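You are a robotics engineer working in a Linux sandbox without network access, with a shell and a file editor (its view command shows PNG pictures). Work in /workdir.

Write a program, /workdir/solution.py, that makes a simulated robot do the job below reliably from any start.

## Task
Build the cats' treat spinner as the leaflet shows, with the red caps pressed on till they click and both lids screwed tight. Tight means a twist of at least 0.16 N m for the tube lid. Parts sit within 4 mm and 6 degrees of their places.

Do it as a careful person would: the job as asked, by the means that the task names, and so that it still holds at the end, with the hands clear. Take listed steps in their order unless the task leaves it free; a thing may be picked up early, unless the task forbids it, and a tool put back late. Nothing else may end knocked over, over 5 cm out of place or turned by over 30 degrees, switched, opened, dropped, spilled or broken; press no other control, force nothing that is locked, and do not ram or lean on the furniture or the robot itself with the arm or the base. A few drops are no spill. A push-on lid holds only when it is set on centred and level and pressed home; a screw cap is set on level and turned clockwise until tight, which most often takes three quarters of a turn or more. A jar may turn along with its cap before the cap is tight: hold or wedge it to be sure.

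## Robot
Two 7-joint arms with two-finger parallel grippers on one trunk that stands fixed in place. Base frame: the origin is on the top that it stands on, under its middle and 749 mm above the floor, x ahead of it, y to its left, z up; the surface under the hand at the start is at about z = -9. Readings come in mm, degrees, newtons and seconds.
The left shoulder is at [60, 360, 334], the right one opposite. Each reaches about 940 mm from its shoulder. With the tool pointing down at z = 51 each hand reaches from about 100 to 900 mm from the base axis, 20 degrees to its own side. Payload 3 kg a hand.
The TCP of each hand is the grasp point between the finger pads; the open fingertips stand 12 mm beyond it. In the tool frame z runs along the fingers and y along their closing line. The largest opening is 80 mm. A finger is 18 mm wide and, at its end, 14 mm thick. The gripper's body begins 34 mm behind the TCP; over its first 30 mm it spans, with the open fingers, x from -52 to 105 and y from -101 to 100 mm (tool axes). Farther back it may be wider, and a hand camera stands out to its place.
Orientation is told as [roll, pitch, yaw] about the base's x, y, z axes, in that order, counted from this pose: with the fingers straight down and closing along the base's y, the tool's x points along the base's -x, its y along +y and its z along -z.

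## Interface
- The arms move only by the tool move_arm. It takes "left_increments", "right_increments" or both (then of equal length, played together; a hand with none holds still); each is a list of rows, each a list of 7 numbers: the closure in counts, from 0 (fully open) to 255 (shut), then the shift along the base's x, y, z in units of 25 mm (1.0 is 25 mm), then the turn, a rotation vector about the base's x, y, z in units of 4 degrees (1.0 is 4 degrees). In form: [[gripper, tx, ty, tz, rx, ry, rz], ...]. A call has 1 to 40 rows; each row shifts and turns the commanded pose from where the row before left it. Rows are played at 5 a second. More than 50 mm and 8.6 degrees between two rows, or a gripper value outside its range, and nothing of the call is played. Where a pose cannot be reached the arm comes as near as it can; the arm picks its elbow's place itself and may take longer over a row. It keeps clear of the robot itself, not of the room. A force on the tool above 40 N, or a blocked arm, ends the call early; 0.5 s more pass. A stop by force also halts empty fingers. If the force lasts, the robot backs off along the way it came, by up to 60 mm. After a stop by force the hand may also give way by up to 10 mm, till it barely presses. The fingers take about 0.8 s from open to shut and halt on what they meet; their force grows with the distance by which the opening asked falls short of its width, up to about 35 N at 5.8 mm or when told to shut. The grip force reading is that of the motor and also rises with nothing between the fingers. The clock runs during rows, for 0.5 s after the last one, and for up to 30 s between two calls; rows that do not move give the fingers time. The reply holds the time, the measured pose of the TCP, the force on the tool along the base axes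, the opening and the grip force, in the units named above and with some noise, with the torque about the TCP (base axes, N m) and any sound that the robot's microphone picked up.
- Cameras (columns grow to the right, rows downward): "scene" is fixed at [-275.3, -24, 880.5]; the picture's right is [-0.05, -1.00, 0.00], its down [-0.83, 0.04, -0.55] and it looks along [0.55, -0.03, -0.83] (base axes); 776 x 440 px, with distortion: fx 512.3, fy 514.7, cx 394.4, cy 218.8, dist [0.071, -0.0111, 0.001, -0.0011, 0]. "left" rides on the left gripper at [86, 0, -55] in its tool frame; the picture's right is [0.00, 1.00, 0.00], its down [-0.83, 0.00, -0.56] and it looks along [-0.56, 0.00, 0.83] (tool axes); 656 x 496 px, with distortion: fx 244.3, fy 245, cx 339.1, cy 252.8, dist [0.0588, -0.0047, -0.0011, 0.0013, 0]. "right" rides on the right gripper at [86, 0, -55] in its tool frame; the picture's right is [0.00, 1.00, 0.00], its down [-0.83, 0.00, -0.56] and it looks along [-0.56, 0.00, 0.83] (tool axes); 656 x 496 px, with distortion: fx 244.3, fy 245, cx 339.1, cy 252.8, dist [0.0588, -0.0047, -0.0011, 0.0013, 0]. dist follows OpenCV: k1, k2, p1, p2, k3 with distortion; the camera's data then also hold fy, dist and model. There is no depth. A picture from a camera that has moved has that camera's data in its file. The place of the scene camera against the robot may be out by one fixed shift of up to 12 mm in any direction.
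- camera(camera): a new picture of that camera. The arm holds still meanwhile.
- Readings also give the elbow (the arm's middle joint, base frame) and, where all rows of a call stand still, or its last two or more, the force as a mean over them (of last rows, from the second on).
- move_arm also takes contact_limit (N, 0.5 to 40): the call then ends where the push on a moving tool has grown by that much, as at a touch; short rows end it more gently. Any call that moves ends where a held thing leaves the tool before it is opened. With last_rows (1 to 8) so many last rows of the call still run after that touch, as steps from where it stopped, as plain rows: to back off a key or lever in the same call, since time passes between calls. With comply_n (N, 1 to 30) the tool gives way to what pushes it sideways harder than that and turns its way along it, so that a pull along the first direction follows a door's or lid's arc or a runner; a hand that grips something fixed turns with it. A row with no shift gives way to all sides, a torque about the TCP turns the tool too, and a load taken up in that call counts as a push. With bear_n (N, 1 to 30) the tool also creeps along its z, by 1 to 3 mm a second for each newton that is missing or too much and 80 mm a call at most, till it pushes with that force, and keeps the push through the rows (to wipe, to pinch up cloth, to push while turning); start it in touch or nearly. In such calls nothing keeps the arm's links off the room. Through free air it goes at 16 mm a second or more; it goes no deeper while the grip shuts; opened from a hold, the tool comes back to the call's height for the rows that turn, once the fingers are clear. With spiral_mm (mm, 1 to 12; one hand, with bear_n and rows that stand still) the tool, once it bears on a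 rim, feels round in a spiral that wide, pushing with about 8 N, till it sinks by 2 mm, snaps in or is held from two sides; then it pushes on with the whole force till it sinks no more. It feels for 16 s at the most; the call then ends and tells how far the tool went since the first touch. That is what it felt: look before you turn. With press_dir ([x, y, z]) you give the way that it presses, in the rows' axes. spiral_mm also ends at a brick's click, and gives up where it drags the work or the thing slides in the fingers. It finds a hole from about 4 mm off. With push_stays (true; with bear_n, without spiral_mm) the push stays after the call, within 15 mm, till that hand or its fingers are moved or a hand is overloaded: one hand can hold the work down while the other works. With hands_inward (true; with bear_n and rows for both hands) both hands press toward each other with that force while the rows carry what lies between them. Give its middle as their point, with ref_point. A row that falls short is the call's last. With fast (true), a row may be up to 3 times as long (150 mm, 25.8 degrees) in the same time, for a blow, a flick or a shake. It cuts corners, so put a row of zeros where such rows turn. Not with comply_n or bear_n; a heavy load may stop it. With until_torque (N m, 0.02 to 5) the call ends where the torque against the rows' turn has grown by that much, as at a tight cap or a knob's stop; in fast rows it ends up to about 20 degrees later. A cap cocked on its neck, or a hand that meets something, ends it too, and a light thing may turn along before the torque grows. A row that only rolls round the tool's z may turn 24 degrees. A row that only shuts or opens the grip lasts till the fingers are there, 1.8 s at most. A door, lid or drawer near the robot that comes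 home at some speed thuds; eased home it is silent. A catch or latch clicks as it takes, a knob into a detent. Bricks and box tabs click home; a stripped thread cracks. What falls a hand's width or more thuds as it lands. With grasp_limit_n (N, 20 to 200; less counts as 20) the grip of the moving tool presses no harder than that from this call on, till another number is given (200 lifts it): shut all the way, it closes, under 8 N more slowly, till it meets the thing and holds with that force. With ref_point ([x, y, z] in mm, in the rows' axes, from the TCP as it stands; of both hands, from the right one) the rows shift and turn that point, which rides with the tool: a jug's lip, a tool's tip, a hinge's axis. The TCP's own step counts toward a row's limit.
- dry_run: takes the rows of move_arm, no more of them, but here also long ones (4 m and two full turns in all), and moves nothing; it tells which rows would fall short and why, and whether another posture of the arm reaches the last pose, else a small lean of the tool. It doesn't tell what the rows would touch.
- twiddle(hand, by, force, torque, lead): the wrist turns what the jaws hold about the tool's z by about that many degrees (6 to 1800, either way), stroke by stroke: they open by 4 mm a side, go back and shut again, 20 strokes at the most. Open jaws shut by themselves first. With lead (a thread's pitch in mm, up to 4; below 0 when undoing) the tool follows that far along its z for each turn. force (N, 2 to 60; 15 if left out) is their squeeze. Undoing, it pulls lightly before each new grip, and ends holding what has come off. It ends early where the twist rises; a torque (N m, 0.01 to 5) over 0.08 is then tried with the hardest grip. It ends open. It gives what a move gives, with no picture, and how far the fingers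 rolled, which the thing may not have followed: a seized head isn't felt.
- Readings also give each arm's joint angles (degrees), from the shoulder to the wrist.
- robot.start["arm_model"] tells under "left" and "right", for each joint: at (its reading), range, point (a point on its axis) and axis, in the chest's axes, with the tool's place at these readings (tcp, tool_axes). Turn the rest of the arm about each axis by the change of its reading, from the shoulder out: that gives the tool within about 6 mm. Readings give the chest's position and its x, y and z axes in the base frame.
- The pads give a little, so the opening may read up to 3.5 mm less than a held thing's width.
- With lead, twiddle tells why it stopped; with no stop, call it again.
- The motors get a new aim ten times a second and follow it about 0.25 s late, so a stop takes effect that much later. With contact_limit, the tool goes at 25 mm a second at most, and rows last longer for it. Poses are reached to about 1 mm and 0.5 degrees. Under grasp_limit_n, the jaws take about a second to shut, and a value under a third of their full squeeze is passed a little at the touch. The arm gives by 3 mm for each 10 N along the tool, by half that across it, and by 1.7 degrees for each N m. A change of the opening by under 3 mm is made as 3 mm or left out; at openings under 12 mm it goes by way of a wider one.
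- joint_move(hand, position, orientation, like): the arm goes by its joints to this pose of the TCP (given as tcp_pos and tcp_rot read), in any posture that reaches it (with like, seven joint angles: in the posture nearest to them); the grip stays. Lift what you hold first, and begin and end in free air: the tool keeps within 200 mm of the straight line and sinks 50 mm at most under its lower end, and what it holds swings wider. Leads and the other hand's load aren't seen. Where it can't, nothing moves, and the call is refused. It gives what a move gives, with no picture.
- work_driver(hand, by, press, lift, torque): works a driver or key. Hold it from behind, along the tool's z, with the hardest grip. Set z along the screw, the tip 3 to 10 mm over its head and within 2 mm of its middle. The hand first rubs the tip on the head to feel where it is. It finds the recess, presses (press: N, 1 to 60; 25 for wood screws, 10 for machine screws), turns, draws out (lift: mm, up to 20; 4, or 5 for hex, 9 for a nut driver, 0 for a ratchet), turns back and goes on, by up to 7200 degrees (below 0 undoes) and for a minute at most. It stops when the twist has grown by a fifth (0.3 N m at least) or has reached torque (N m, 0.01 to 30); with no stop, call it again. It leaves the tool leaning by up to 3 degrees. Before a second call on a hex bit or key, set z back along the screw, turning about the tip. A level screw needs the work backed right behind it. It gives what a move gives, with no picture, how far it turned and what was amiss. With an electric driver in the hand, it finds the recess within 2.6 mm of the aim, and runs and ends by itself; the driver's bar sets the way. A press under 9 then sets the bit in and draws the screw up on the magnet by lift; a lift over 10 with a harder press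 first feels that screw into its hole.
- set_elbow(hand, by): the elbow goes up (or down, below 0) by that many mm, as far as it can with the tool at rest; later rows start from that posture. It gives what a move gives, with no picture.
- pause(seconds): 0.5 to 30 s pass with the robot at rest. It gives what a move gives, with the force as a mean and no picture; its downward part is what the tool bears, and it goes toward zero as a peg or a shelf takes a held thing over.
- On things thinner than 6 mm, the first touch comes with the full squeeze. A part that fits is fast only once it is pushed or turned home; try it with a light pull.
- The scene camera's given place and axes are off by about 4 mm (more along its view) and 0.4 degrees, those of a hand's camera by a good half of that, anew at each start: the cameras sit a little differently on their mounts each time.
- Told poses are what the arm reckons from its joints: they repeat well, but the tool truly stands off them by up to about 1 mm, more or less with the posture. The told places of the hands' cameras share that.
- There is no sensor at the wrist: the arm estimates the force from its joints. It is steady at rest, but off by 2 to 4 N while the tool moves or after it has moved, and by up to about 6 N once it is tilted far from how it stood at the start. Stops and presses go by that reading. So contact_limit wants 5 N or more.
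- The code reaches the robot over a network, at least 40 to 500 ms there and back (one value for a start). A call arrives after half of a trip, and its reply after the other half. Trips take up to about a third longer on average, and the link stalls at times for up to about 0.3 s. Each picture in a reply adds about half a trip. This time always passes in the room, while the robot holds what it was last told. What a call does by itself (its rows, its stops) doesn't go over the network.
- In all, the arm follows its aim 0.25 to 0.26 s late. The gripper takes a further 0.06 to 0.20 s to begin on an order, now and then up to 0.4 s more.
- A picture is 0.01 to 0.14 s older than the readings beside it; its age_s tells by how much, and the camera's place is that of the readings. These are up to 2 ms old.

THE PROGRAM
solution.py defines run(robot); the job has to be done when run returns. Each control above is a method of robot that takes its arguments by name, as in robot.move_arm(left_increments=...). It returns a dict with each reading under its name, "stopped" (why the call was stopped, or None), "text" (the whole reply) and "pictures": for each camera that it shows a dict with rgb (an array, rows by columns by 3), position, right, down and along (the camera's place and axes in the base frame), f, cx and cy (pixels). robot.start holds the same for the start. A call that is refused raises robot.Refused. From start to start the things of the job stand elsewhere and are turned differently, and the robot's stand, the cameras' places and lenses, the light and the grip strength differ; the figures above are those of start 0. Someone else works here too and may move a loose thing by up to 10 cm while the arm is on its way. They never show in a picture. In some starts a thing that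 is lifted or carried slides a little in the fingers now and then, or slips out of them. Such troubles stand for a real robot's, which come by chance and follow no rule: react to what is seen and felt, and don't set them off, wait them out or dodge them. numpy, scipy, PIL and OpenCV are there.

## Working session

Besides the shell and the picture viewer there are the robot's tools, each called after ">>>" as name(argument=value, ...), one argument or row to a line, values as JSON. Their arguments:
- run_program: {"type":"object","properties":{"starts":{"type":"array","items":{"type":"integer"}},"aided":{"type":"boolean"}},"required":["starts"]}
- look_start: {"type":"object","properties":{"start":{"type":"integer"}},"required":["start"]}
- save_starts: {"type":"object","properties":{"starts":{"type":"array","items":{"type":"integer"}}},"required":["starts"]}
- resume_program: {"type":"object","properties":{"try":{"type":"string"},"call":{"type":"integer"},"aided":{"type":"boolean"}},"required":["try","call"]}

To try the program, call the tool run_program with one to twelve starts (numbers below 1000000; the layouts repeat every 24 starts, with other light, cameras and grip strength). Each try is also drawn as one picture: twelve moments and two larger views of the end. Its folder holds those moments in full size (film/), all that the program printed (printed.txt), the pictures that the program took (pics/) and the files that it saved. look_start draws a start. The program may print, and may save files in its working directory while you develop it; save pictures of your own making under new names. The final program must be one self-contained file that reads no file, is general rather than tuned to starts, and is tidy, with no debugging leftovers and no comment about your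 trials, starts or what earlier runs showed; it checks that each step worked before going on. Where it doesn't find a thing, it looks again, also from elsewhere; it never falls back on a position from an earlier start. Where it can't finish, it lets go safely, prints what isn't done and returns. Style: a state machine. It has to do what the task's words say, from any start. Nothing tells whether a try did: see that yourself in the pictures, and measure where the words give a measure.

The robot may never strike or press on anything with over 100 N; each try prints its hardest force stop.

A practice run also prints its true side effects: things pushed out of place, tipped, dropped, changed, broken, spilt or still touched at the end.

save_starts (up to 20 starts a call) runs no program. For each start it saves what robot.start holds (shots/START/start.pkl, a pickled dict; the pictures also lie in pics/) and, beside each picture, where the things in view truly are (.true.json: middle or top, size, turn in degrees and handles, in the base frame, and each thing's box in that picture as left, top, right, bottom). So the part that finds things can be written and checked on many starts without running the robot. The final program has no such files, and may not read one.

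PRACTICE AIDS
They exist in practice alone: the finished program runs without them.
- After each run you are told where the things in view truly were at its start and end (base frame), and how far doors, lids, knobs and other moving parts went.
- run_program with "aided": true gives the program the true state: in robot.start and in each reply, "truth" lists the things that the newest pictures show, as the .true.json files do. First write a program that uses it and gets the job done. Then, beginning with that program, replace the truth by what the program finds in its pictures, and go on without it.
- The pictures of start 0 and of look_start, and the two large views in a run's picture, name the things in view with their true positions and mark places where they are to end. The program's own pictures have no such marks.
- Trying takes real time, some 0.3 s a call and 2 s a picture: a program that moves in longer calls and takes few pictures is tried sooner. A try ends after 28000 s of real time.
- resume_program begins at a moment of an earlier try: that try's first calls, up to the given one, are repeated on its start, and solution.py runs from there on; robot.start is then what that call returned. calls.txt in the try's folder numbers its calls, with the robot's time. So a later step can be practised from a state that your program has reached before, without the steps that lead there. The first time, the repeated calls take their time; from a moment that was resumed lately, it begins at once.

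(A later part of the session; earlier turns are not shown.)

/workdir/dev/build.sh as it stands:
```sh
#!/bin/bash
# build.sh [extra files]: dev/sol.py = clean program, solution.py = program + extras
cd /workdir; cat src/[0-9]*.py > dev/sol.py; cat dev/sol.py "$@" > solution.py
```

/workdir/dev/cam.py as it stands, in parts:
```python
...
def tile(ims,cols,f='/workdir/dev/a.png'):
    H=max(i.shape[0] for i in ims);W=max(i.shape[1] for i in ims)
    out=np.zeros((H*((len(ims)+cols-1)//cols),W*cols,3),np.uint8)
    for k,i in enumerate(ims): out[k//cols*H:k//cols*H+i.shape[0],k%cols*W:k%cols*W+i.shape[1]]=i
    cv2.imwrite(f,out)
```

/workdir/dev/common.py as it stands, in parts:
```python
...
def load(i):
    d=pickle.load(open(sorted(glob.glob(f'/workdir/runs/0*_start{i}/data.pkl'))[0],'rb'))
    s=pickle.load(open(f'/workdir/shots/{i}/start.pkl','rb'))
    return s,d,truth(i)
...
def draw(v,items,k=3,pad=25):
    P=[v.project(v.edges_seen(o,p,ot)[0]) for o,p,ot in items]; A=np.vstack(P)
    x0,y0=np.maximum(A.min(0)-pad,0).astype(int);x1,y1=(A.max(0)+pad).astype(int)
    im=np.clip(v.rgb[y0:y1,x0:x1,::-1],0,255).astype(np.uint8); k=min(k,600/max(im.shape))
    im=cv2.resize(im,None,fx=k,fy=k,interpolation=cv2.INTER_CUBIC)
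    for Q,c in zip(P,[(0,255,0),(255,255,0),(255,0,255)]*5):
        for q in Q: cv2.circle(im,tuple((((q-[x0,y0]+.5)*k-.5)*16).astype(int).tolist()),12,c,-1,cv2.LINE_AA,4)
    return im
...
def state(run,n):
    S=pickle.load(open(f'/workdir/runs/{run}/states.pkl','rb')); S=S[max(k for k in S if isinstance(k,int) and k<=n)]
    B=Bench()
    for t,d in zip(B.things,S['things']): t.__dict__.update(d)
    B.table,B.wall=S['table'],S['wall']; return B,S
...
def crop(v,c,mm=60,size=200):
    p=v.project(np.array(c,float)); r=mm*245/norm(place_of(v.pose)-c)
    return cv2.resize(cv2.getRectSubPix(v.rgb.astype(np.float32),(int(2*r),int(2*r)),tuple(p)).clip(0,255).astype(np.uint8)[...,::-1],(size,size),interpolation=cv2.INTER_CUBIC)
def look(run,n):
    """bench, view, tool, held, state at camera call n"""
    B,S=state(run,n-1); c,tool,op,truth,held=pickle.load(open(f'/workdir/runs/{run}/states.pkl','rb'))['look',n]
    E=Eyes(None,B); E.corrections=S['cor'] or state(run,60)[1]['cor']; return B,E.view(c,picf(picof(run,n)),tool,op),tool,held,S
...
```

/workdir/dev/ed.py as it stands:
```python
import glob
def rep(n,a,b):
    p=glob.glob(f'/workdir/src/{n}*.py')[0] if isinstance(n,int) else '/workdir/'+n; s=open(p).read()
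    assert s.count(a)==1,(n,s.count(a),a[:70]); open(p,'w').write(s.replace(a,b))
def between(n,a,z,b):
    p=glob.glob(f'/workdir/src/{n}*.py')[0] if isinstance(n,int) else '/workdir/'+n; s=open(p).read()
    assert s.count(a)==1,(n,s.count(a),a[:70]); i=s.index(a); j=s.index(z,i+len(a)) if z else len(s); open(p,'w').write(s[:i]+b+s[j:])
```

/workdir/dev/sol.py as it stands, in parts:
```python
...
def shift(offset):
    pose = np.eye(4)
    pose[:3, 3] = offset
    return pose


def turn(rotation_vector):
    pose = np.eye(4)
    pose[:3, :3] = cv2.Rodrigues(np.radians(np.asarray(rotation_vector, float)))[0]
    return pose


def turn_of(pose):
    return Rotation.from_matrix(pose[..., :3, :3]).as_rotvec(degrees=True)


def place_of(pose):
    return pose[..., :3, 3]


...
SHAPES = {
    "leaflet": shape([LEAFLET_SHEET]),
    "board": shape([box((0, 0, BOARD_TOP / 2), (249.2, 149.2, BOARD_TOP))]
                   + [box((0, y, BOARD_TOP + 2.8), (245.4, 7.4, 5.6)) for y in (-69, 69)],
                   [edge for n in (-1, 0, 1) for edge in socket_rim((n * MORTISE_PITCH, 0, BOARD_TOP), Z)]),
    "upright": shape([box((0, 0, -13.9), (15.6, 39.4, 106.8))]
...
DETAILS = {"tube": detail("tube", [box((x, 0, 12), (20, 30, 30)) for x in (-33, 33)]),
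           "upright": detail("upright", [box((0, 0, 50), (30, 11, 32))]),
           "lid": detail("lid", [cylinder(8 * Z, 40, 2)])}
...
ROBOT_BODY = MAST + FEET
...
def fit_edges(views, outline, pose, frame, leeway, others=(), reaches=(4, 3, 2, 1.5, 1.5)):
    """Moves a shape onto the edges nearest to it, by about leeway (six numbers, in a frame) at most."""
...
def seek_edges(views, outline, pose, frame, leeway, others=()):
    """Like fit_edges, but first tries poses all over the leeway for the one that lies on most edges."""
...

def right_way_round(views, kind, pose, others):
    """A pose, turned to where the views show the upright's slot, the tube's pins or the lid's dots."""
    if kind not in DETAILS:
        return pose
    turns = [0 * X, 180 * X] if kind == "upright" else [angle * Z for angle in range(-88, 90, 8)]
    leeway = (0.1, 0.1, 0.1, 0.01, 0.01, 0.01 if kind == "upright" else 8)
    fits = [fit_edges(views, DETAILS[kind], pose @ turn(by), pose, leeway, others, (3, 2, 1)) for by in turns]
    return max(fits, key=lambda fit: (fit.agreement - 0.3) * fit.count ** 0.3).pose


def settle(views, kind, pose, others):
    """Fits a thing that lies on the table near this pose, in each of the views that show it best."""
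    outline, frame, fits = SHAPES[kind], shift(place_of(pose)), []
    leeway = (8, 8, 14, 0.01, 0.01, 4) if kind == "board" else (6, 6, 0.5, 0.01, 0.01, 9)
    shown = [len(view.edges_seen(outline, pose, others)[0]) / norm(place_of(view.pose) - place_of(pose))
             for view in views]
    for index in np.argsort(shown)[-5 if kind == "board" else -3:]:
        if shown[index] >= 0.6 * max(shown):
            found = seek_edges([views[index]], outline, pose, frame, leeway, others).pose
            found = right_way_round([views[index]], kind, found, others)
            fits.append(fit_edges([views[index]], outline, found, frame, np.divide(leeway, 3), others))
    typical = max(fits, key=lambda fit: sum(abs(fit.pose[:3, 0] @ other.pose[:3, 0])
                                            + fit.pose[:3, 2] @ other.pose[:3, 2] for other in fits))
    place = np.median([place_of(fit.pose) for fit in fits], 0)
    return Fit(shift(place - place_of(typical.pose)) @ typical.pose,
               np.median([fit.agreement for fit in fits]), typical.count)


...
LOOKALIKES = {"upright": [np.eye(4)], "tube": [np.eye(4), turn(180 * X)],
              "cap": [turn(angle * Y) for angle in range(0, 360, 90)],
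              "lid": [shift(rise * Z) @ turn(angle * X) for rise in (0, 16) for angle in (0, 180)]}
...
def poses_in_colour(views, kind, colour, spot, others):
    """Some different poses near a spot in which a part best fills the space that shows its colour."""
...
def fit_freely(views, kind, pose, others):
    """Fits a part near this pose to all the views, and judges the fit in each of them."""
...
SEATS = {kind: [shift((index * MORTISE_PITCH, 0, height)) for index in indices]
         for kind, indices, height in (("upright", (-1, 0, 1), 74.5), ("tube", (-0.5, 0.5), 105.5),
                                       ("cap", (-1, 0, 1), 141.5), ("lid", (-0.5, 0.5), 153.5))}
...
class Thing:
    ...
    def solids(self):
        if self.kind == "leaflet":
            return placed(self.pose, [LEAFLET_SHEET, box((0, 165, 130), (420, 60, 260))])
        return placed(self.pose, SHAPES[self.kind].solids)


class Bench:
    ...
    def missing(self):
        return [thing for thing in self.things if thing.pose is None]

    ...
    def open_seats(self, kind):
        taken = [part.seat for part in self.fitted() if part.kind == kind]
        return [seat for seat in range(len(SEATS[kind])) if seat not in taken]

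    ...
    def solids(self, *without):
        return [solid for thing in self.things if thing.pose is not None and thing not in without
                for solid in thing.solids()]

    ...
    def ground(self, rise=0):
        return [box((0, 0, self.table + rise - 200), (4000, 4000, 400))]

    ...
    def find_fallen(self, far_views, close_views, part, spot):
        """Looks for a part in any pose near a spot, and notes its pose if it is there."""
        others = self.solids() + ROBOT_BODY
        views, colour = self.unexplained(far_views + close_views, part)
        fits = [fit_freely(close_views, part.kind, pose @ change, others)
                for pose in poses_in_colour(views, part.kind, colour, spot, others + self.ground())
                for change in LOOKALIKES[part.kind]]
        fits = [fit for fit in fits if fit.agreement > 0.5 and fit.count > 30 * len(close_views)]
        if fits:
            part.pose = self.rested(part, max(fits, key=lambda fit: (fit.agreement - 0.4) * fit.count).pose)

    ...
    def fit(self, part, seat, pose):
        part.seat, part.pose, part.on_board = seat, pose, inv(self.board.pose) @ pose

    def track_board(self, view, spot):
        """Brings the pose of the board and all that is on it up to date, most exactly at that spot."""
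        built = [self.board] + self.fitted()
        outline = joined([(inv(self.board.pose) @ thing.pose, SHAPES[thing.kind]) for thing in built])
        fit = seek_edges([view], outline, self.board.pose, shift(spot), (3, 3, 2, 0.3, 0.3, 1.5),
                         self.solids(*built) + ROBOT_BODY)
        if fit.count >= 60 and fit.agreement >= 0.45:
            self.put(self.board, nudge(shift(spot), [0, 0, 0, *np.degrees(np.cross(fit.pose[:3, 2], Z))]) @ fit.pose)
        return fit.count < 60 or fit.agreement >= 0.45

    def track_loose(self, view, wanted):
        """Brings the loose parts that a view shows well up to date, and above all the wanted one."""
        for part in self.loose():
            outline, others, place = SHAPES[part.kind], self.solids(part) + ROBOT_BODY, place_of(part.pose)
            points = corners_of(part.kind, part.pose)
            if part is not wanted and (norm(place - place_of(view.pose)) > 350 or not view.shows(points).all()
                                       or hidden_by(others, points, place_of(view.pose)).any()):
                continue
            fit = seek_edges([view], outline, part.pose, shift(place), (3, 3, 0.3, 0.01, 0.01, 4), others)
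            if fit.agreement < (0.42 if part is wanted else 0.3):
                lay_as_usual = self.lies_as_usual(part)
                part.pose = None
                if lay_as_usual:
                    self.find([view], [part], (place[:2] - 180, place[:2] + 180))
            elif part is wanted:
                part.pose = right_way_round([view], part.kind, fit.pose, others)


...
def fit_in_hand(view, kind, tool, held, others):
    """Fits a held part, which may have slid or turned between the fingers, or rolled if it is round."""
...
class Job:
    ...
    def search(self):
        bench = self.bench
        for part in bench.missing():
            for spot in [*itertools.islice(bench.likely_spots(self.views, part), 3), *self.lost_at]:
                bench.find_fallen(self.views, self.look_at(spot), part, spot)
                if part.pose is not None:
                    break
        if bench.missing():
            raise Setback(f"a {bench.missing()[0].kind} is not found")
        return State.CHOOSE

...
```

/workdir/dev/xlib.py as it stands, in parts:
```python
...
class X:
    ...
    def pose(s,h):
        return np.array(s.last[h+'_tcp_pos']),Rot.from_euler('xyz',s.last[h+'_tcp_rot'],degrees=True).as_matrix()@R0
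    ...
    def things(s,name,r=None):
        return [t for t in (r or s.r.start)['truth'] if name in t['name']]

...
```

```bash
cd /workdir && dev/L 029_start5 | sed -n '/^#134/,/^#191/p' | cut -c1-200; dev/P 029_start5 3 0.8 138 142 146
```

```text
#134 220s CHECK (3) 0.67/199 [0.5 0.1 -0.7] [-0.1 0.1 3.3] err[-0.1 -0.5 -0.2] tilt0
#134 220s CHOOSE (1) tube right seat 0 cost 4.4 slant 15 open 60 at [522.5 -418. 37.8]
 #138 loose tube ([-2.4, -1.4, -0.1]), -26.8) err[0.1 -0.4 -0.3] tilt0
#139 228s CHOOSE (1) tube right seat 0 cost 4.4 slant 15 open 60 at [520.1 -419.4 37.7]
 #142 loose tube ([0.4, 1.2, -0.1]), 25.9) err[0.5 0.8 -0.4] tilt0
#143 235s CHOOSE (1) tube right seat 0 cost 4.4 slant 15 open 60 at [520.5 -418.2 37.6]
 #146 loose tube ([-0.3, -1.1, -0.1]), -30.2) err[0.1 -0.3 -0.5] tilt0
#147 242s CHOOSE (1) tube right seat 0 cost 4.4 slant 15 open 60 at [520.1 -419.3 37.5]
 #150 loose tube ([0.3, 1.2, -0.1]), 30.6) err[0.4 0.8 -0.6] tilt0
#151 249s CHOOSE (1) tube right seat 0 cost 4.4 slant 15 open 60 at [520.4 -418.2 37.4]
 #154 loose tube ([-0.5, -0.9, -0.1]), -24.9) err[-0. -0. -0.7] tilt0
#155 256s CHOOSE (1) tube right seat 0 cost 4.4 slant 15 open 60 at [520. -419. 37.3]
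 #158 loose tube ([0.3, 0.8, -0. ]), 24.8) err[0.3 0.8 -0.7] tilt0
#159 263s CHOOSE (1) tube right seat 0 cost 4.4 slant 15 open 60 at [520.3 -418.2 37.3]
 #162 loose tube ([-0.1, -1.2, -0.1]), -24.4) err[0.1 -0.4 -0.8] tilt0
#163 270s CHOOSE (1) tube right seat 0 cost 4.4 slant 15 open 60 at [520.1 -419.4 37.2]
 #166 loose tube ([0.3, 1.4, -0.1]), 24.3) err[0.5 1. -0.9] tilt0
#167 277s CHOOSE (1) tube right seat 0 cost 4.4 slant 15 open 60 at [520.5 -418. 37.1]
 #170 loose tube ([-0.2, -1.2, -0.1]), -0.1) err[0.3 -0.2 -1. ] tilt0
 #173 loose tube ([-0.4, -0.2, -0.2]), 0.2) err[-0.2 -0.4 -1.2] tilt0
 #174 mv [520.2 -419.8 66.1] F [-0.5 1.6 1. ] o 60.0
 #180 held [0. 0.5 -0.3] [0.1 -0.2 -0.2] ag ['0.79/229', '0.81/353'] err[0.7 0.2 -0.2] tilt0 board [-0.9 0.1 0.7] err[-0.2 0.2 0.6] tilt0
 #182 mv [312.5 -243.3 163.4] F [-0.9 1. -0.1] o 44.0 h 37.7
 #184 held [-0.1 -0.1 -0.3] [-0. -0. -0.2] ag ['0.80/221', '0.74/324'] err[0.2 0.8 -0.7] tilt0 board [-0.1 0.1 -0.6] err[-0.3 0.3 -0.1] tilt0
 #186 mv [312.2 -242.2 124.4] F [-0.5 -0.2 0.7] o 44.0 h -0.4 ["touch
#191 316s CHECK (3) 0.72/215 [0.1 -0.1 -0.8] [-0.4 -0.3 0.3] err[0.4 -0. -0.1] tilt0
```

View /workdir/dev/a.png

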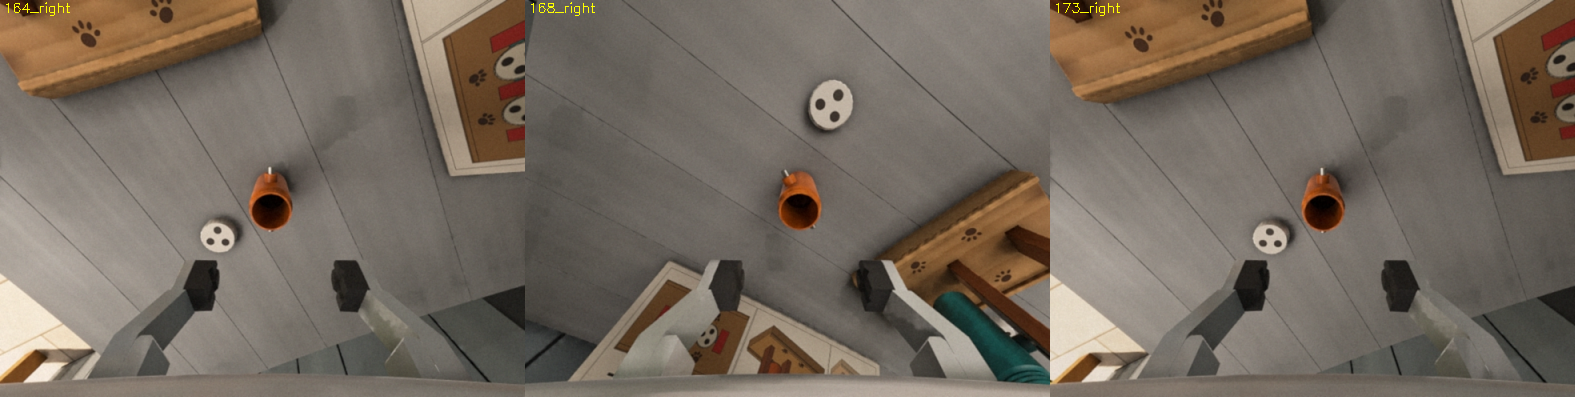

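```bash
cd /workdir/dev && ./build.sh && cat > t40.py <<'E'
from common import *
ims=[]
for n in (138,146,170):
    B,v,tool,held,S=look('029_start5',n); p=B.things[S['move'][1]]; o=B.solids(p)+ROBOT_BODY
    f=seek_edges([v],SHAPES['tube'],p.pose,shift(place_of(p.pose)),(3,3,.3,.01,.01,4),o); print(n,f.agreement,f.count,turn_of(f.pose@inv(p.pose)))
    R=[]
    for a in range(-88,90,8):
        g=fit_edges([v],DETAILS['tube'],f.pose@turn(a*Z),f.pose,(.1,.1,.1,.01,.01,8),o,(3,2,1)); R.append('%d:%.2f/%d'%(turn_of(g.pose@inv(p.pose))[2],g.agreement,g.count))
    print(*R)
    ims+=[crop(v,place_of(f.pose),55,400),cv2.resize(draw(v,[(SHAPES['tube'],f.pose,o)],6,12),(400,400)),cv2.resize(draw(v,[(SHAPES['tube'],right_way_round([v],'tube',f.pose,o),o)],6,12),(400,400))]
cv2.imwrite('a.png',np.vstack([np.hstack(ims[:3]),np.hstack(ims[3:6])]))
E
OMP_NUM_THREADS=1 python t40.py
```

```text
138 0.6844106463878327 263 [-0.   -0.   -0.64]
-88:0.06/90 -79:0.08/90 -72:0.12/90 -63:0.20/89 -56:0.17/81 -48:0.14/77 -39:0.10/69 -30:0.25/60 -26:0.39/70 -16:0.06/69 -6:0.29/77 0:0.37/76 6:0.14/77 16:0.07/69 25:0.19/70 27:0.07/60 34:0.04/67 48:0.01/76 55:0.00/81 63:0.00/89 71:0.00/90 79:0.03/90 87:0.10/91
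146 0.6973180076628352 261 [-0.   -0.    0.23]
-86:0.05/91 -80:0.12/91 -69:0.13/90 -64:0.22/89 -58:0.20/83 -48:0.29/77 -38:0.20/71 -30:0.35/65 -24:0.31/70 -12:0.20/69 -6:0.22/77 0:0.33/76 7:0.19/77 17:0.10/69 24:0.17/70 31:0.07/60 35:0.13/67 47:0.03/75 56:0.00/81 63:0.00/89 72:0.02/89 80:0.03/90 87:0.08/91
170 0.7034220532319392 263 [ 0.   -0.   -0.02]
-88:0.10/90 -78:0.08/91 -69:0.09/90 -63:0.16/89 -57:0.21/82 -47:0.14/77 -38:0.14/71 -31:0.21/66 -24:0.27/70 -12:0.13/69 -6:0.25/75 0:0.41/76 6:0.25/77 16:0.09/69 26:0.18/71 28:0.15/67 34:0.09/66 45:0.05/73 56:0.01/81 64:0.03/89 72:0.06/89 81:0.06/90 87:0.09/91
```

View /workdir/dev/a.png

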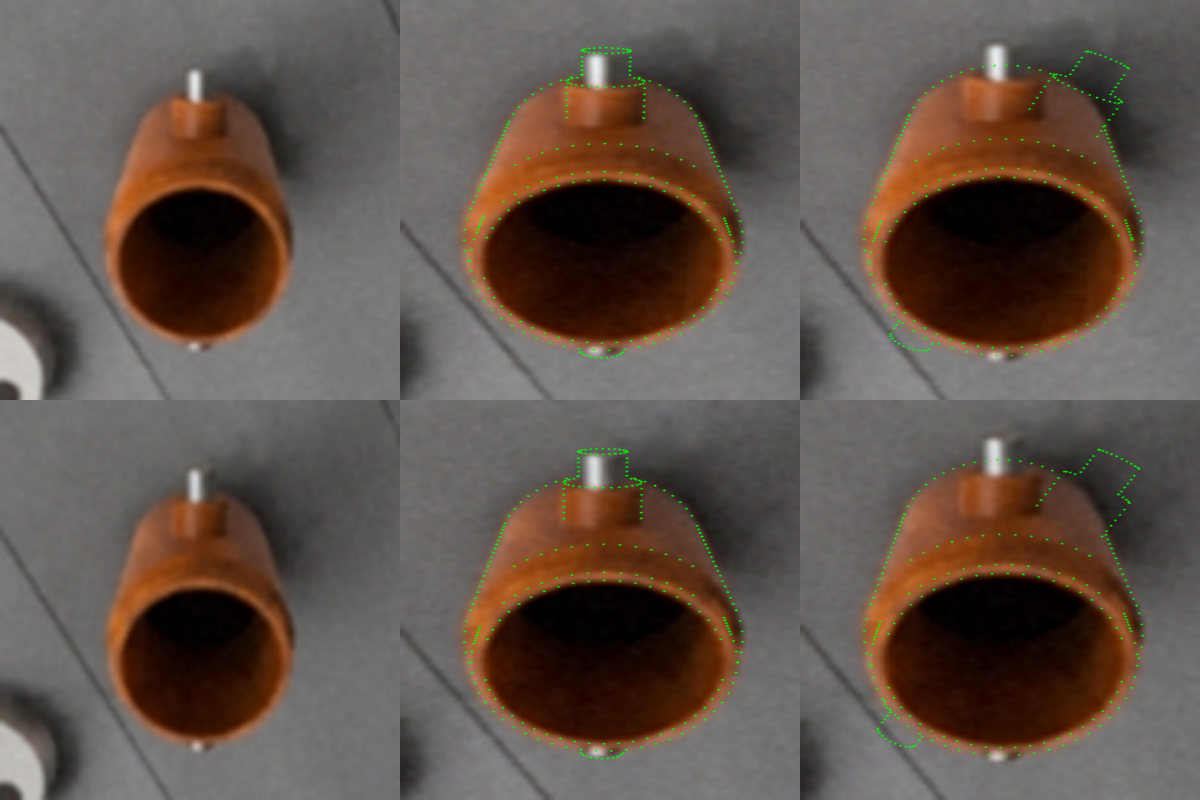

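```bash
cd /workdir/dev && cat > e.py <<'E'
from ed import *
between(50,'    turns = [0 * X, 180 * X] if kind == "upright"','def settle',
'''    turns = [180 * X] if kind == "upright" else [angle * Z for angle in range(-88, 90, 8) if angle]
    leeway = (0.1, 0.1, 0.1, 0.01, 0.01, 0.01 if kind == "upright" else 8)
    fits = [fit_edges(views, DETAILS[kind], pose @ turn(by), pose, leeway, others, (3, 2, 1))
            for by in [0 * X] + turns]
    return max(fits, key=lambda fit: (fit.agreement - 0.3 + trust * (fit is fits[0])) * fit.count ** 0.3).pose


''')
rep(50,'''def right_way_round(views, kind, pose, others):
    """A pose, turned to where the views show the upright's slot, the tube's pins or the lid's dots."""''',
'''def right_way_round(views, kind, pose, others, trust=0):
    """A pose, turned to where the views show the upright's slot, the tube's pins or the lid's dots.

    trust is the lead in agreement that the pose as it stands is given.
    """''')
rep(55,'part.pose = right_way_round([view], part.kind, fit.pose, others)','part.pose = right_way_round([view], part.kind, fit.pose, others, trust=0.1)')
between(55,'        fits = [fit_freely(close_views','        fits = [fit for fit in fits',
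'''        poses = [pose @ change for pose in poses_in_colour(views, part.kind, colour, spot, others + self.ground())
                 for change in LOOKALIKES[part.kind]]
        seats = [self.board.pose @ SEATS[part.kind][seat] for seat in self.open_seats(part.kind)]
        poses += [seat for seat in seats if norm(place_of(seat) - spot) < 70]
        fits = [fit_freely(close_views, part.kind, pose, others) for pose in poses]
''')
E
python e.py && ./build.sh && cat > t41.py <<'E'
from common import *
run='029_start3'
ST=pickle.load(open(f'/workdir/runs/{run}/states.pkl','rb'))
ns=[k[1] for k in ST if isinstance(k,tuple) and k[0]=='look' and 123<k[1]<=169]; print(ns)
V=[look(run,n)[1] for n in ns]; B,S=state(run,160); p=B.missing()[0]
o=B.solids()+ROBOT_BODY
seat=B.board.pose@SEATS['upright'][B.open_seats('upright')[0]]
f=fit_freely(V[-6:],'upright',seat,o); print(f.agreement,f.count,place_of(inv(seat)@f.pose),turn_of(inv(seat)@f.pose))
cv2.imwrite('a.png',tile([draw(v,[(SHAPES['upright'],f.pose,o)],2.5) for v in V[-6:]],3))
# in-hand roll margins
for run in ('029_start5','029_start2'):
  ST=pickle.load(open(f'/workdir/runs/{run}/states.pkl','rb'))
  for k in ST:
    if isinstance(k,tuple) and k[0]=='look' and ST[k][4] is not None:
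        B,v,tool,held,S=look(run,k[1]); kind=B.things[S['move'][1]].kind
        if kind not in('tube','lid') or ST[k][2]<20: continue
        o=B.solids(); f=fit_in_hand(v,kind,tool,held,o); r=right_way_round([v],kind,f.pose,o,.1); out=['%.2f turn %d'%(f.agreement,turn_of(inv(f.pose)@r)[2])]
        for a in (-27,20,50):
            g=seek_edges([v],SHAPES[kind],f.pose@turn(a*Z),f.pose,(4,.3,4,.5,6,7),o); r=right_way_round([v],kind,g.pose,o,.1); out.append('%d: %.2f -> %d'%(a,g.agreement,turn_of(inv(f.pose)@r)[2]))
        print(run,k[1],kind,*out,sep=' | ')
E
OMP_NUM_THREADS=1 python t41.py
```

```text
[128, 131, 134, 137, 142, 145, 148, 151, 154, 157, 161, 165, 169]
0.8403805496828752 946 [ 0.2   0.16 -0.21] [-0.57  0.04 -0.15]Traceback (most recent call last):
  File "/workdir/dev/t41.py", line 9, in <module>
    cv2.imwrite('a.png',tile([draw(v,[(SHAPES['upright'],f.pose,o)],2.5) for v in V[-6:]],3))
    ~~~~~~~~~~~^^^^^^^^^^^^^^^^^^^^^^^^^^^^^^^^^^^^^^^^^^^^^^^^^^^^^^^^^^^^^^^^^^^^^^^^^^^^^^
cv2.error: OpenCV(4.12.0) /io/opencv/modules/imgcodecs/src/loadsave.cpp:1146: error: (-215:Assertion failed) !_img.empty() in function 'imwrite'
```

View /workdir/dev/a.png

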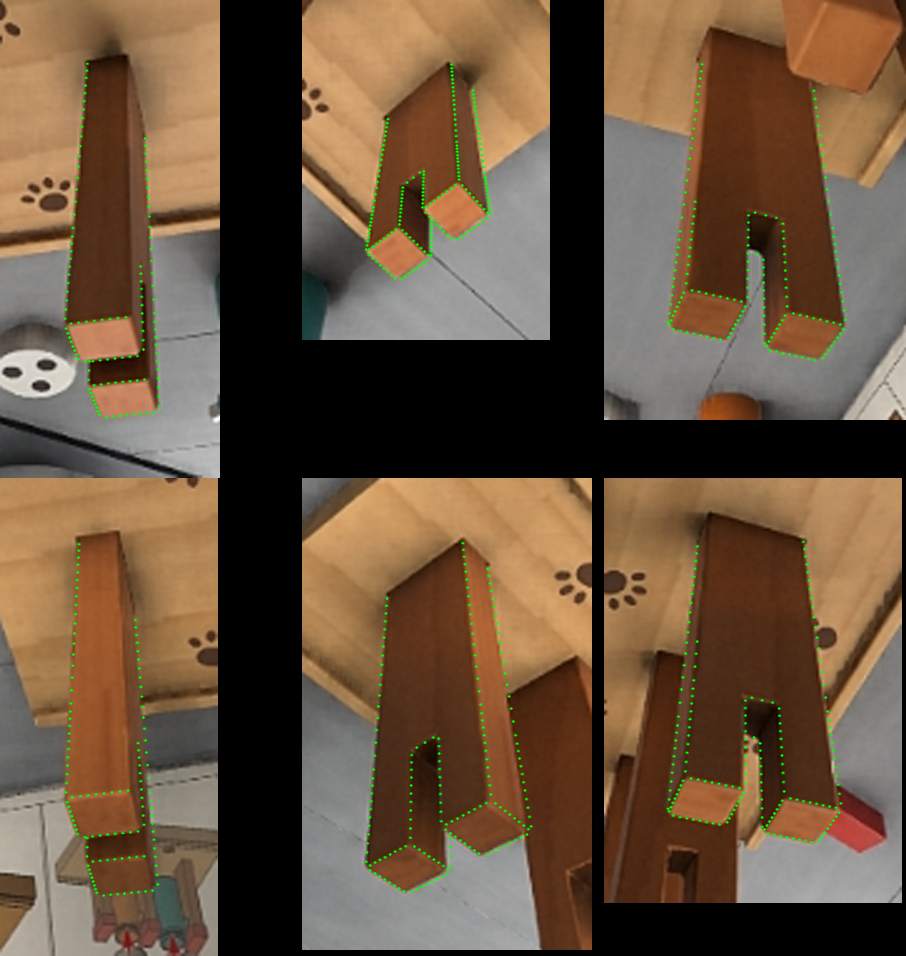

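```bash
cd /workdir/dev && sed -i '/^V=/,/^cv2.imwrite/d' t41.py && OMP_NUM_THREADS=1 python t41.py
```

```text
[128, 131, 134, 137, 142, 145, 148, 151, 154, 157, 161, 165, 169]
029_start5 | 120 | tube | 0.76 turn 0 | -27: 0.62 -> 0 | 20: 0.63 -> 90 | 50: 0.63 -> 0
029_start5 | 124 | tube | 0.76 turn 0 | -27: 0.56 -> 0 | 20: 0.57 -> 19 | 50: 0.55 -> -4
029_start5 | 127 | tube | 0.81 turn 0 | -27: 0.58 -> -3 | 20: 0.60 -> 0 | 50: 0.58 -> 0
029_start5 | 180 | tube | 0.79 turn 0 | -27: 0.66 -> 0 | 20: 0.63 -> -3 | 50: 0.70 -> 0
029_start5 | 184 | tube | 0.80 turn 0 | -27: 0.66 -> 3 | 20: 0.68 -> 19 | 50: 0.72 -> 52
029_start5 | 389 | lid | 0.88 turn 0 | -27: 0.33 -> -119 | 20: 0.87 -> 0 | 50: 0.32 -> 0
029_start5 | 393 | lid | 0.90 turn 0 | -27: 0.39 -> -119 | 20: 0.90 -> 0 | 50: 0.37 -> 0
029_start5 | 441 | lid | 0.85 turn 0 | -27: 0.43 -> 0 | 20: 0.88 -> 0 | 50: 0.41 -> 0
029_start5 | 445 | lid | 0.93 turn 0 | -27: 0.44 -> 0 | 20: 0.94 -> 0 | 50: 0.44 -> 0
029_start2 | 269 | tube | 0.83 turn 0 | -27: 0.64 -> 0 | 20: 0.64 -> 1 | 50: 0.62 -> 0
029_start2 | 273 | tube | 0.81 turn 0 | -27: 0.61 -> -1 | 20: 0.62 -> -4 | 50: 0.64 -> 0
029_start2 | 297 | tube | 0.74 turn 0 | -27: 0.57 -> 0 | 20: 0.58 -> 0 | 50: 0.56 -> 2
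029_start2 | 301 | tube | 0.74 turn 0 | -27: 0.56 -> -2 | 20: 0.57 -> 0 | 50: 0.51 -> 0
```

```bash
cd /workdir/dev && cat > e.py <<'E'
from ed import *
rep(65,'''        return fit
    slid = max(''','''        return fit
    if kind == "lid":
        held = held @ inv(fit.pose) @ right_way_round([view], kind, fit.pose, others, trust=0.1)
    slid = max(''')
rep(80,'''f"a {bench.missing()[0].kind} is not found"''','''f"one {bench.missing()[0].kind} is not found"''')
E
python e.py && cd .. && dev/R 029_start2 585; dev/L 029_start2 | sed -n '/#57[0-9]/,/#589/p' | cut -c1-200
```

```text
resume at 585 APPROACH
 #576 NOTE fallen lid spot [493. -255. 18.] 6 views ([497.6, -256.3, 5.3]), 180, [-201., -38., 8.])) ['0.76/778']
#576 924s CHOOSE (12) lid right seat None cost 5.9 slant 180 open 65 at [497.6 -256.3 5.3] to [400. -106.5 320. ]
 #584 loose lid ([0.2, -1.5, 0. ]), 88.0)
#585 968s CHOOSE (12) lid right seat None cost 5.9 slant 180 open 65 at [497.8 -257.7 5.4] to [400. -106.5 320. ]
 #588 loose lid ([-0.3, -0.1, 0.1]), 88.0)
#589 983s CHOOSE (11) lid right seat None cost 5.9 slant 180 open 65 at [497.5 -257.8 5.4] to [400. -106.5 320. ]
```

>>> resume_program(
  try="029_start2",
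  call=585,
  aided=true,
)

```text
start 2: the program ran to its end; ended at 1586 s after 249 calls; force stops 0; side effects: none; picture: runs/030_start2/film.png
truly, at the start (base frame, mm): spinner board middle [348.0, -117.0, 14.0], turned -53.0 degrees; slotted upright middle [138.0, 203.0, 5.0], turned 22.0 degrees; slotted upright middle [218.0, 144.0, 5.0], turned 33.0 degrees; slotted upright middle [147.0, -3.0, 5.0], turned 38.0 degrees; treat tube middle [399.0, -346.0, 45.0], turned 62.0 degrees; treat tube middle [447.0, -426.0, 45.0], turned 6.0 degrees; end cap middle [315.0, 135.0, 6.0], turned 108.0 degrees; end cap middle [444.0, -51.0, 6.0], turned 42.0 degrees; end cap middle [276.0, 283.0, 6.0], turned -106.0 degrees; tube lid middle [266.0, -305.0, 5.0], turned 121.0 degrees; tube lid middle [503.0, -290.0, 5.0], turned -132.0 degrees; leaflet middle [744.0, -209.0, 130.0], turned -54.0 degrees
truly, at the end (base frame, mm): spinner board middle [348.0, -117.0, 14.0], turned -54.0 degrees; slotted upright middle [348.0, -117.0, 72.0], turned 127.0 degrees; slotted upright middle [301.0, -54.0, 72.0], turned 127.0 degrees; slotted upright middle [394.0, -180.0, 72.0], turned 126.0 degrees; treat tube middle [371.0, -150.0, 103.0], turned 126.0 degrees; treat tube middle [325.0, -86.0, 103.0], turned 127.0 degrees; end cap middle [301.0, -54.0, 139.0], turned 127.0 degrees; end cap middle [445.0, -60.0, 6.0], turned 42.0 degrees; end cap middle [348.0, -117.0, 139.0], turned -53.0 degrees; tube lid middle [324.0, -86.0, 147.0], turned 157.0 degrees; tube lid middle [372.0, -149.0, 147.0], turned 31.0 degrees
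solution.py:1753: UserWarning: Gimbal lock detected. Setting third angle to zero since it is not possible to uniquely determine all angles.
  if not all(self.hands.swing(side, leg) for leg in way[1:]):
```

```bash
cd /workdir && dev/L 030_start2 | cut -c1-200 | head -60; echo; dev/L 029_start2 | sed -n '/CHOOSE.* cap/,/CHOOSE.* lid/p' | cut -c1-220
```

```text
 #588 loose lid LOST [('lid', None)]
#589 967s CHOOSE (0) 
#611 993s SURVEY (18) -2.7 (32, np.int64(645)) ['0.15', '0.05']
 #632 NOTE fallen lid spot [256. -229. 20.] 6 views ([255.1, -230.1, 5.3]), 180, [-36., 141., 8.])) ['0.77/764']
 #654 NOTE fallen lid spot [481. -233. 19.] 6 views ([482.9, -234.9, 5.3]), 180, [-175., -39., 8.])) ['0.73/636']
#654 1067s CHOOSE (8) lid left seat None cost 6.2 slant 172 open 65 at [255.1 -230.1 5.3] to [400. -93.5 320. ]
 #659 loose lid ([0.7, 0.5, 0. ]), -0.0)
 #662 loose lid ([0. , -0.1, 0.2]), 0.9)
 #663 mv [256.1 -229.7 12.8] F [0.6 -1.2 -0.2] o 66.0
 #669 held [0.3 0.3 0. ] [-0.1 -0.9 0.6] ag ['0.31/118', '0.72/116'] board [0. 0. 0.] 
 #674 held [0.6 -0.2 -0.3] [0.6 0.4 -3. ] ag ['0.36/114', '0.71/113'] board [0. 0. 0.] 
 #675 mv [399.9 -86.1 319.4] F [4. 4. -3.4] o 49.4 h -0.4
#678 1131s HAND_OVER (21) 
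#679 1134s REPLAN (3) lid right seat 1 cost 1.1 slant 0 open 65 at False
 #683 held [-0.6 0.6 -0.9] [0.5 0.3 -19.5] ag ['0.84/154', '0.71/614'] board [0.5 -0.5 -0. ] 
#683 1139s REPLAN (0) lid right seat 1 cost 1.0 slant 0 open 65 at False
 #686 held [0.2 0.1 -0.1] [0.1 0.4 -0.1] ag ['0.86/154', '0.74/629'] board [-0.1 0.4 -0.4] 
 #688 mv [325. -86.2 170.2] F [0.6 1.1 -0.3] o 49.4 h 14.5
 #690 held [-0. -0.1 0.2] [0.1 -0.1 -0. ] ag ['0.91/154', '0.75/458'] board [-0.1 -0.1 -0.1] 
 #692 mv [324.6 -86.1 158.2] F [-0.9 0.6 -2.7] o 49.4 h 2.4 ["touch
 #695 twiddle [325. -86.2 154.5] F [0.2 2.1 -1.4] o 74.6 ['fingers rolled: 54.0', 'strokes: 1']
 #697 twiddle [324.6 -86.3 155. ] F [0.6 1.7 -1.6] o 74.6 ['fingers rolled: 54.0', 'strokes: 1']
 #699 twiddle [324.2 -86.5 154.6] F [-0.7 0.4 -2.2] o 74.1 ['fingers rolled: 54.0', 'strokes: 1']
 #701 twiddle [324.4 -86.1 155.1] F [-0.3 2.6 -2. ] o 74.1 ['fingers rolled: 54.0', 'strokes: 1']
 #703 twiddle [324.2 -85.8 154.8] F [-0.5 1.3 -1.3] o 74.6 ['fingers rolled: 54.0', 'strokes: 1']
 #705 twiddle [323.9 -86.5 155.4] F [0.6 0.7 -2.4] o 74.6 ['fingers rolled: 54.0', 'strokes: 1']
 #707 twiddle [324.9 -87.2 155.2] F [-0.3 0.4 -1.9] o 74.4 ['fingers rolled: 54.0', 'strokes: 1']
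 #709 twiddle [325. -86.7 155.1] F [0.9 0.9 -3.1] o 74.1 ['fingers rolled: 54.0', 'strokes: 1']
 #711 twiddle [324.2 -86.4 154.7] F [-0.2 0.4 -3.2] o 74.1 ['fingers rolled: 54.0', 'strokes: 1']
 #713 twiddle [324.2 -86.4 155.3] F [-1. 2.2 -0.6] o 74.6 ['fingers rolled: 54.0', 'strokes: 1']
 #715 twiddle [324.5 -86.8 155.7] F [0.7 0.6 -3.4] o 75.1 ['fingers rolled: 43.0', 'strokes: 2', 'stopped: the twist at the wrist rose to the torque asked for']
 #717 twiddle [324.7 -87. 156.7] F [-0.3 1.6 -1.4] o 74.9 ['fingers rolled: 8.0', 'strokes: 2', 'stopped: the twist at the wrist rose to the torque asked for']
#717 1269s SCREW (141) 
#721 1274s CHECK (6) 0.96/159 [0.3 0.6 -4.4] [0.1 -0.6 60. ] 
#721 1274s CHOOSE (10) lid right seat None cost 6.1 slant 180 open 65 at [482.9 -234.9 5.3] to [400. -106.5 320. ]
 #726 loose lid ([0.6, -1.2, 0. ]), -0.0)
 #729 loose lid ([-0.3, 0.4, 0.1]), -0.0)
 #730 mv [483.5 -235.4 11.6] F [-0.9 0.5 -0.2] o 66.0
 #736 held [0.5 0.3 -1.2] [-0. 2. -8.3] ag ['0.38/118', '0.56/112'] err[-2.1 -1.9 -1.1] tilt90 board [0. 0. 0.] err[-0.3 -0.7 -0.7] tilt0
#736 1306s REPLAN (16) lid right seat None cost 16.0 slant 178 open 65 at False to [360. 260. 4.8]
 #739 held [-1.6 -0.2 1.5] [0.2 -2.7 1.4] ag ['0.37/117', '0.61/113'] err[0.8 -0.6 -0.4] tilt178 board [0. 0. 0.] err[-0.3 -0.7 -0.7] tilt0
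 #741 mv [360. 258.6 20.6] F [0. 1.4 -2.2] o 49.4 h 9.3
 #742 mv [360.4 259.2 12.1] F [1.1 2.6 0. ] o 49.4 h 0.8
#744 1339s LAY_DOWN (13) 
 #765 NOTE fallen lid spot [361. 260. 6.] 6 views ([359.9, 259.1, 4.8]), 180, [296., -233., 8.])) ['0.72/786']
#765 1369s CHOOSE (15) lid right seat None cost 5.7 slant 180 open 65 at [359.9 259.1 4.8] to [400. -106.5 320. ]
 #769 loose lid ([0.7, -0.7, 0.1]), -0.0)
 #772 loose lid ([-0.5, 0.1, 0.2]), -0.0)
 #773 mv [360.6 258.4 10.7] F [-1.7 1. -1.2] o 65.5
 #778 held [0.8 -0.1 -0.8] [-0.1 0.4 -0.7] ag ['0.26/121', '0.66/110'] err[-0.9 -0.7 -0.8] tilt90 board [0. 0. 0.] err[-0.3 -0.7 -0.7] tilt0
 #784 held [0.7 0.1 -1.5] [-0.1 2. 4.9] ag ['0.36/117', '0.56/111'] err[-1.9 -2.9 -1.8] tilt90 board [0. 0. 0.] err[-0.3 -0.7 -0.7] tilt0
 #785 mv [400.4 -111.2 320.9] F [0.4 0.2 -1.3] o 49.1 h 0.2
#788 1435s HAND_OVER (28) 
#789 1438s REPLAN (4) lid left seat 0 cost 0.1 slant 0 open 65 at False
 #793 held [-1.4 0.5 -2.7] [-1.3 1. 57. ] ag ['0.92/153', '0.62/592'] err[0.4 -1.3 0.5] tilt2 board [0.5 0.1 1. ] err[0.1 -0.6 0.3] tilt0
#793 1444s REPLAN (0) lid left seat 0 cost 0.1 slant 2 open 65 at False
 #796 held [0.2 0.2 0.2] [-0.4 0. -0.2] ag ['0.91/153', '0.61/564'] err[0.4 -0.9 0.2] tilt1 board [-0.1 0.1 0.2] err[0. -0.5 0.6] tilt0
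 #798 mv [371.3 -147.2 170.5] F [-0.9 -0.5 2.1] o 49.7 h 14.8
 #800 held [0. -0.2 -0.2] [-0.2 -0. -0.1] ag ['0.92/154', '0.59/406'] err[0.8 -1.2 0.7] tilt0 board [0.3 0. -0. ] err[0.3 -0.5 0.5] tilt0
 #802 mv [371.1 -148.3 159.3] F [-0.3 0.1 4. ] o 49.7 h 3.9 ["touch

#308 506s CHOOSE (1) cap left seat 0 cost 0.8 slant 0 open 62 at [444.4 -53.2 6.1]
 #314 loose cap ([-0.1, 1.6, -0. ]), -0.2) err[0.3 -0.6 0.1] tilt0
 #317 loose cap ([-0.2, -0.1, -0.1]), 0.2) err[0.1 -0.7 0. ] tilt0
 #318 mv [444.5 -52. 11.8] F [0.6 -1.2 0.9] o 61.9
 #320 mv [443.5 -51.5 127.6] F [0.7 0.7 0.3] o 33.8 h -16.9 ['the held thing left the tool; the commanded pose is now the measured one']
#320 526s GRASP (6) SETBACK a move ended early: the held thing left the tool; the commanded pose is now the measured one
#346 561s SURVEY (27) -2.8 (32, np.int64(645)) ['0.89', '0.96']
 #369 NOTE fallen cap spot [440. -27. 16.] 6 views ([441.3, -25. , 5.5]), 0, [18., -131., 8.])) err[0.3 0. -0.5] tilt0 ['0.91/511']
#369 596s CHOOSE (1) cap left seat 0 cost 0.9 slant 0 open 62 at [441.3 -25. 5.5]
 #373 loose cap ([0. , -0.1, -0. ]), 0.2) err[0.3 -0.1 -0.6] tilt0
 #376 loose cap ([-0.4, -0. , 0.2]), -0.2) err[-0.1 -0.1 -0.4] tilt0
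 #377 mv [441.3 -25.1 11.3] F [1. -2.2 1.7] o 61.9
 #383 held [0. -0.1 -0.2] [-0.1 0.8 0.1] ag ['1.00/43', '0.75/712'] err[0.1 -0.6 0.2] tilt0 board [-0.2 0.2 0. ] err[-0.9 -0.2 -0.3] tilt0
 #385 mv [394. -179.7 159.3] F [0.4 -1. -0.5] o 46.3 h 15.9
 #387 held [-0.2 0. 0.2] [-0. 0.2 0.1] ag ['0.98/43', '0.72/597'] err[0.9 -0.7 -0.3] tilt1 board [-0. 0.1 0.1] err[-0.9 -0.2 -0.2] tilt0
 #389 mv [394.6 -179.8 145. ] F [0.2 -0.7 3.5] o 46.3 h 1.4
 #392 mv [395.5 -181.5 143.7] F [-2. 2.1 21.3] o 46.3 h 0.1 ['heard: snap']
#393 641s PRESS (9) 
#397 645s CHECK (3) 0.94/70 [-1. -0.1 0. ] [-0. 0. 0.] err[-0.1 0.4 -0.2] tilt0
#397 645s CHOOSE (1) cap right seat 2 cost 1.3 slant 0 open 62 at [315.5 132.7 6.1]
 #404 loose cap ([0.1, 1.1, -0.1]), 1.1) err[0.6 -1.2 0. ] tilt0
 #407 loose cap ([-0.2, 0.1, -0.2]), -0.1) err[0.4 -1.1 -0.1] tilt0
 #408 mv [315.5 133.6 11.8] F [-0.3 2. -0.5] o 61.9
 #413 held [-1.3 0.1 0.4] [-0.1 0.2 0.1] ag ['1.00/43', '0.75/701'] err[-0. 0.2 -0.7] tilt0 board [0.5 -1. -0.2] err[-0.4 -1.2 -0.5] tilt0
 #415 mv [302.2 -56.8 161.8] F [-0.7 0.4 -1.6] o 46.0 h 16.8
 #417 held [0.4 -0. 0.2] [-0.1 0.4 0.1] ag ['0.82/44', '0.71/570'] err[-0.1 -0. 0. ] tilt1 board [0. 0.2 -0.3] err[-0.4 -1. -0.7] tilt0
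 #419 mv [302. -55.3 146.1] F [0. 1.4 0.3] o 46.0 h 1.1 ["touch
 #421 mv [302.7 -55.2 144.8] F [-2.9 -1.5 17.4] o 46.3 h -0.2 ['heard: snap']
#422 683s PRESS (8) 
#426 686s CHECK (3) 0.91/70 [0.7 -0.3 -0. ] [-0.2 0.4 -0.4] err[0.3 -0.3 -0.7] tilt0
#426 686s CHOOSE (1) cap right seat 1 cost 2.7 slant 0 open 62 at [276.7 281.9 6.1]
 #430 loose cap ([0.5, -0.2, -0. ]), -0.3) err[1.2 -1.3 0. ] tilt0
 #433 loose cap ([-0.3, 0.8, -0.1]), -0.4) err[0.9 -0.6 -0.1] tilt0
 #434 mv [276.8 282.3 11.5] F [0.8 1.4 -0.8] o 62.1
 #439 held [-1.8 -0. 1.6] [0.1 -2. -0.1] ag ['0.80/45', '0.78/631'] err[-1.3 1.1 -2. ] tilt0 board [-0. 0.4 0.3] err[-0.5 -0.7 -0.5] tilt0
 #441 mv [349.4 -119.3 161.9] F [0.2 2. -1.4] o 46.3 h 16.2
 #443 held [2. 0. -2.] [0. 3.8 -0. ] ag ['0.90/42', '0.82/563'] err[0.4 -0.7 0.8] tilt2 board [-0.1 0. 0.1] err[-0.6 -0.7 -0.3] tilt0
 #444 mv [347. -117.3 159.2] F [0.2 0.6 -2. ] o 46.3 h 15.3
 #446 held [-0.6 -0. 0.8] [-0.1 -4. 0.1] ag ['0.86/43', '0.83/476'] err[-0.6 0.3 -0.8] tilt2 board [-0. 0.1 0. ] err[-0.7 -0.5 -0.3] tilt0
 #447 mv [348.4 -118.2 160.8] F [-0.1 0.6 -1.8] o 46.3 h 16.0
 #449 held [0.5 0.1 -1. ] [0. 4.2 -0.1] ag ['0.90/42', '0.84/564'] err[0.3 -0.5 0.8] tilt2 board [0. 0. 0.1] err[-0.7 -0.5 -0.2] tilt0
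 #451 mv [348.3 -117.9 145.9] F [-1.1 -0.8 -0.7] o 46.3 h 2.0 ["touch
 #453 mv [348.5 -117.8 144.5] F [-1.8 -1.6 17.1] o 46.3 h 0.6 ['heard: snap']
#454 725s PRESS (9) 
#458 728s CHECK (3) 0.97/68 [-0.2 -0.4 -0.5] [0.1 -0.3 0.2] err[-0.7 -0.5 -0.2] tilt0
#458 728s CHOOSE (2) lid left seat 0 cost 0.8 slant 0 open 65 at [265.4 -308.3 5.6]
```

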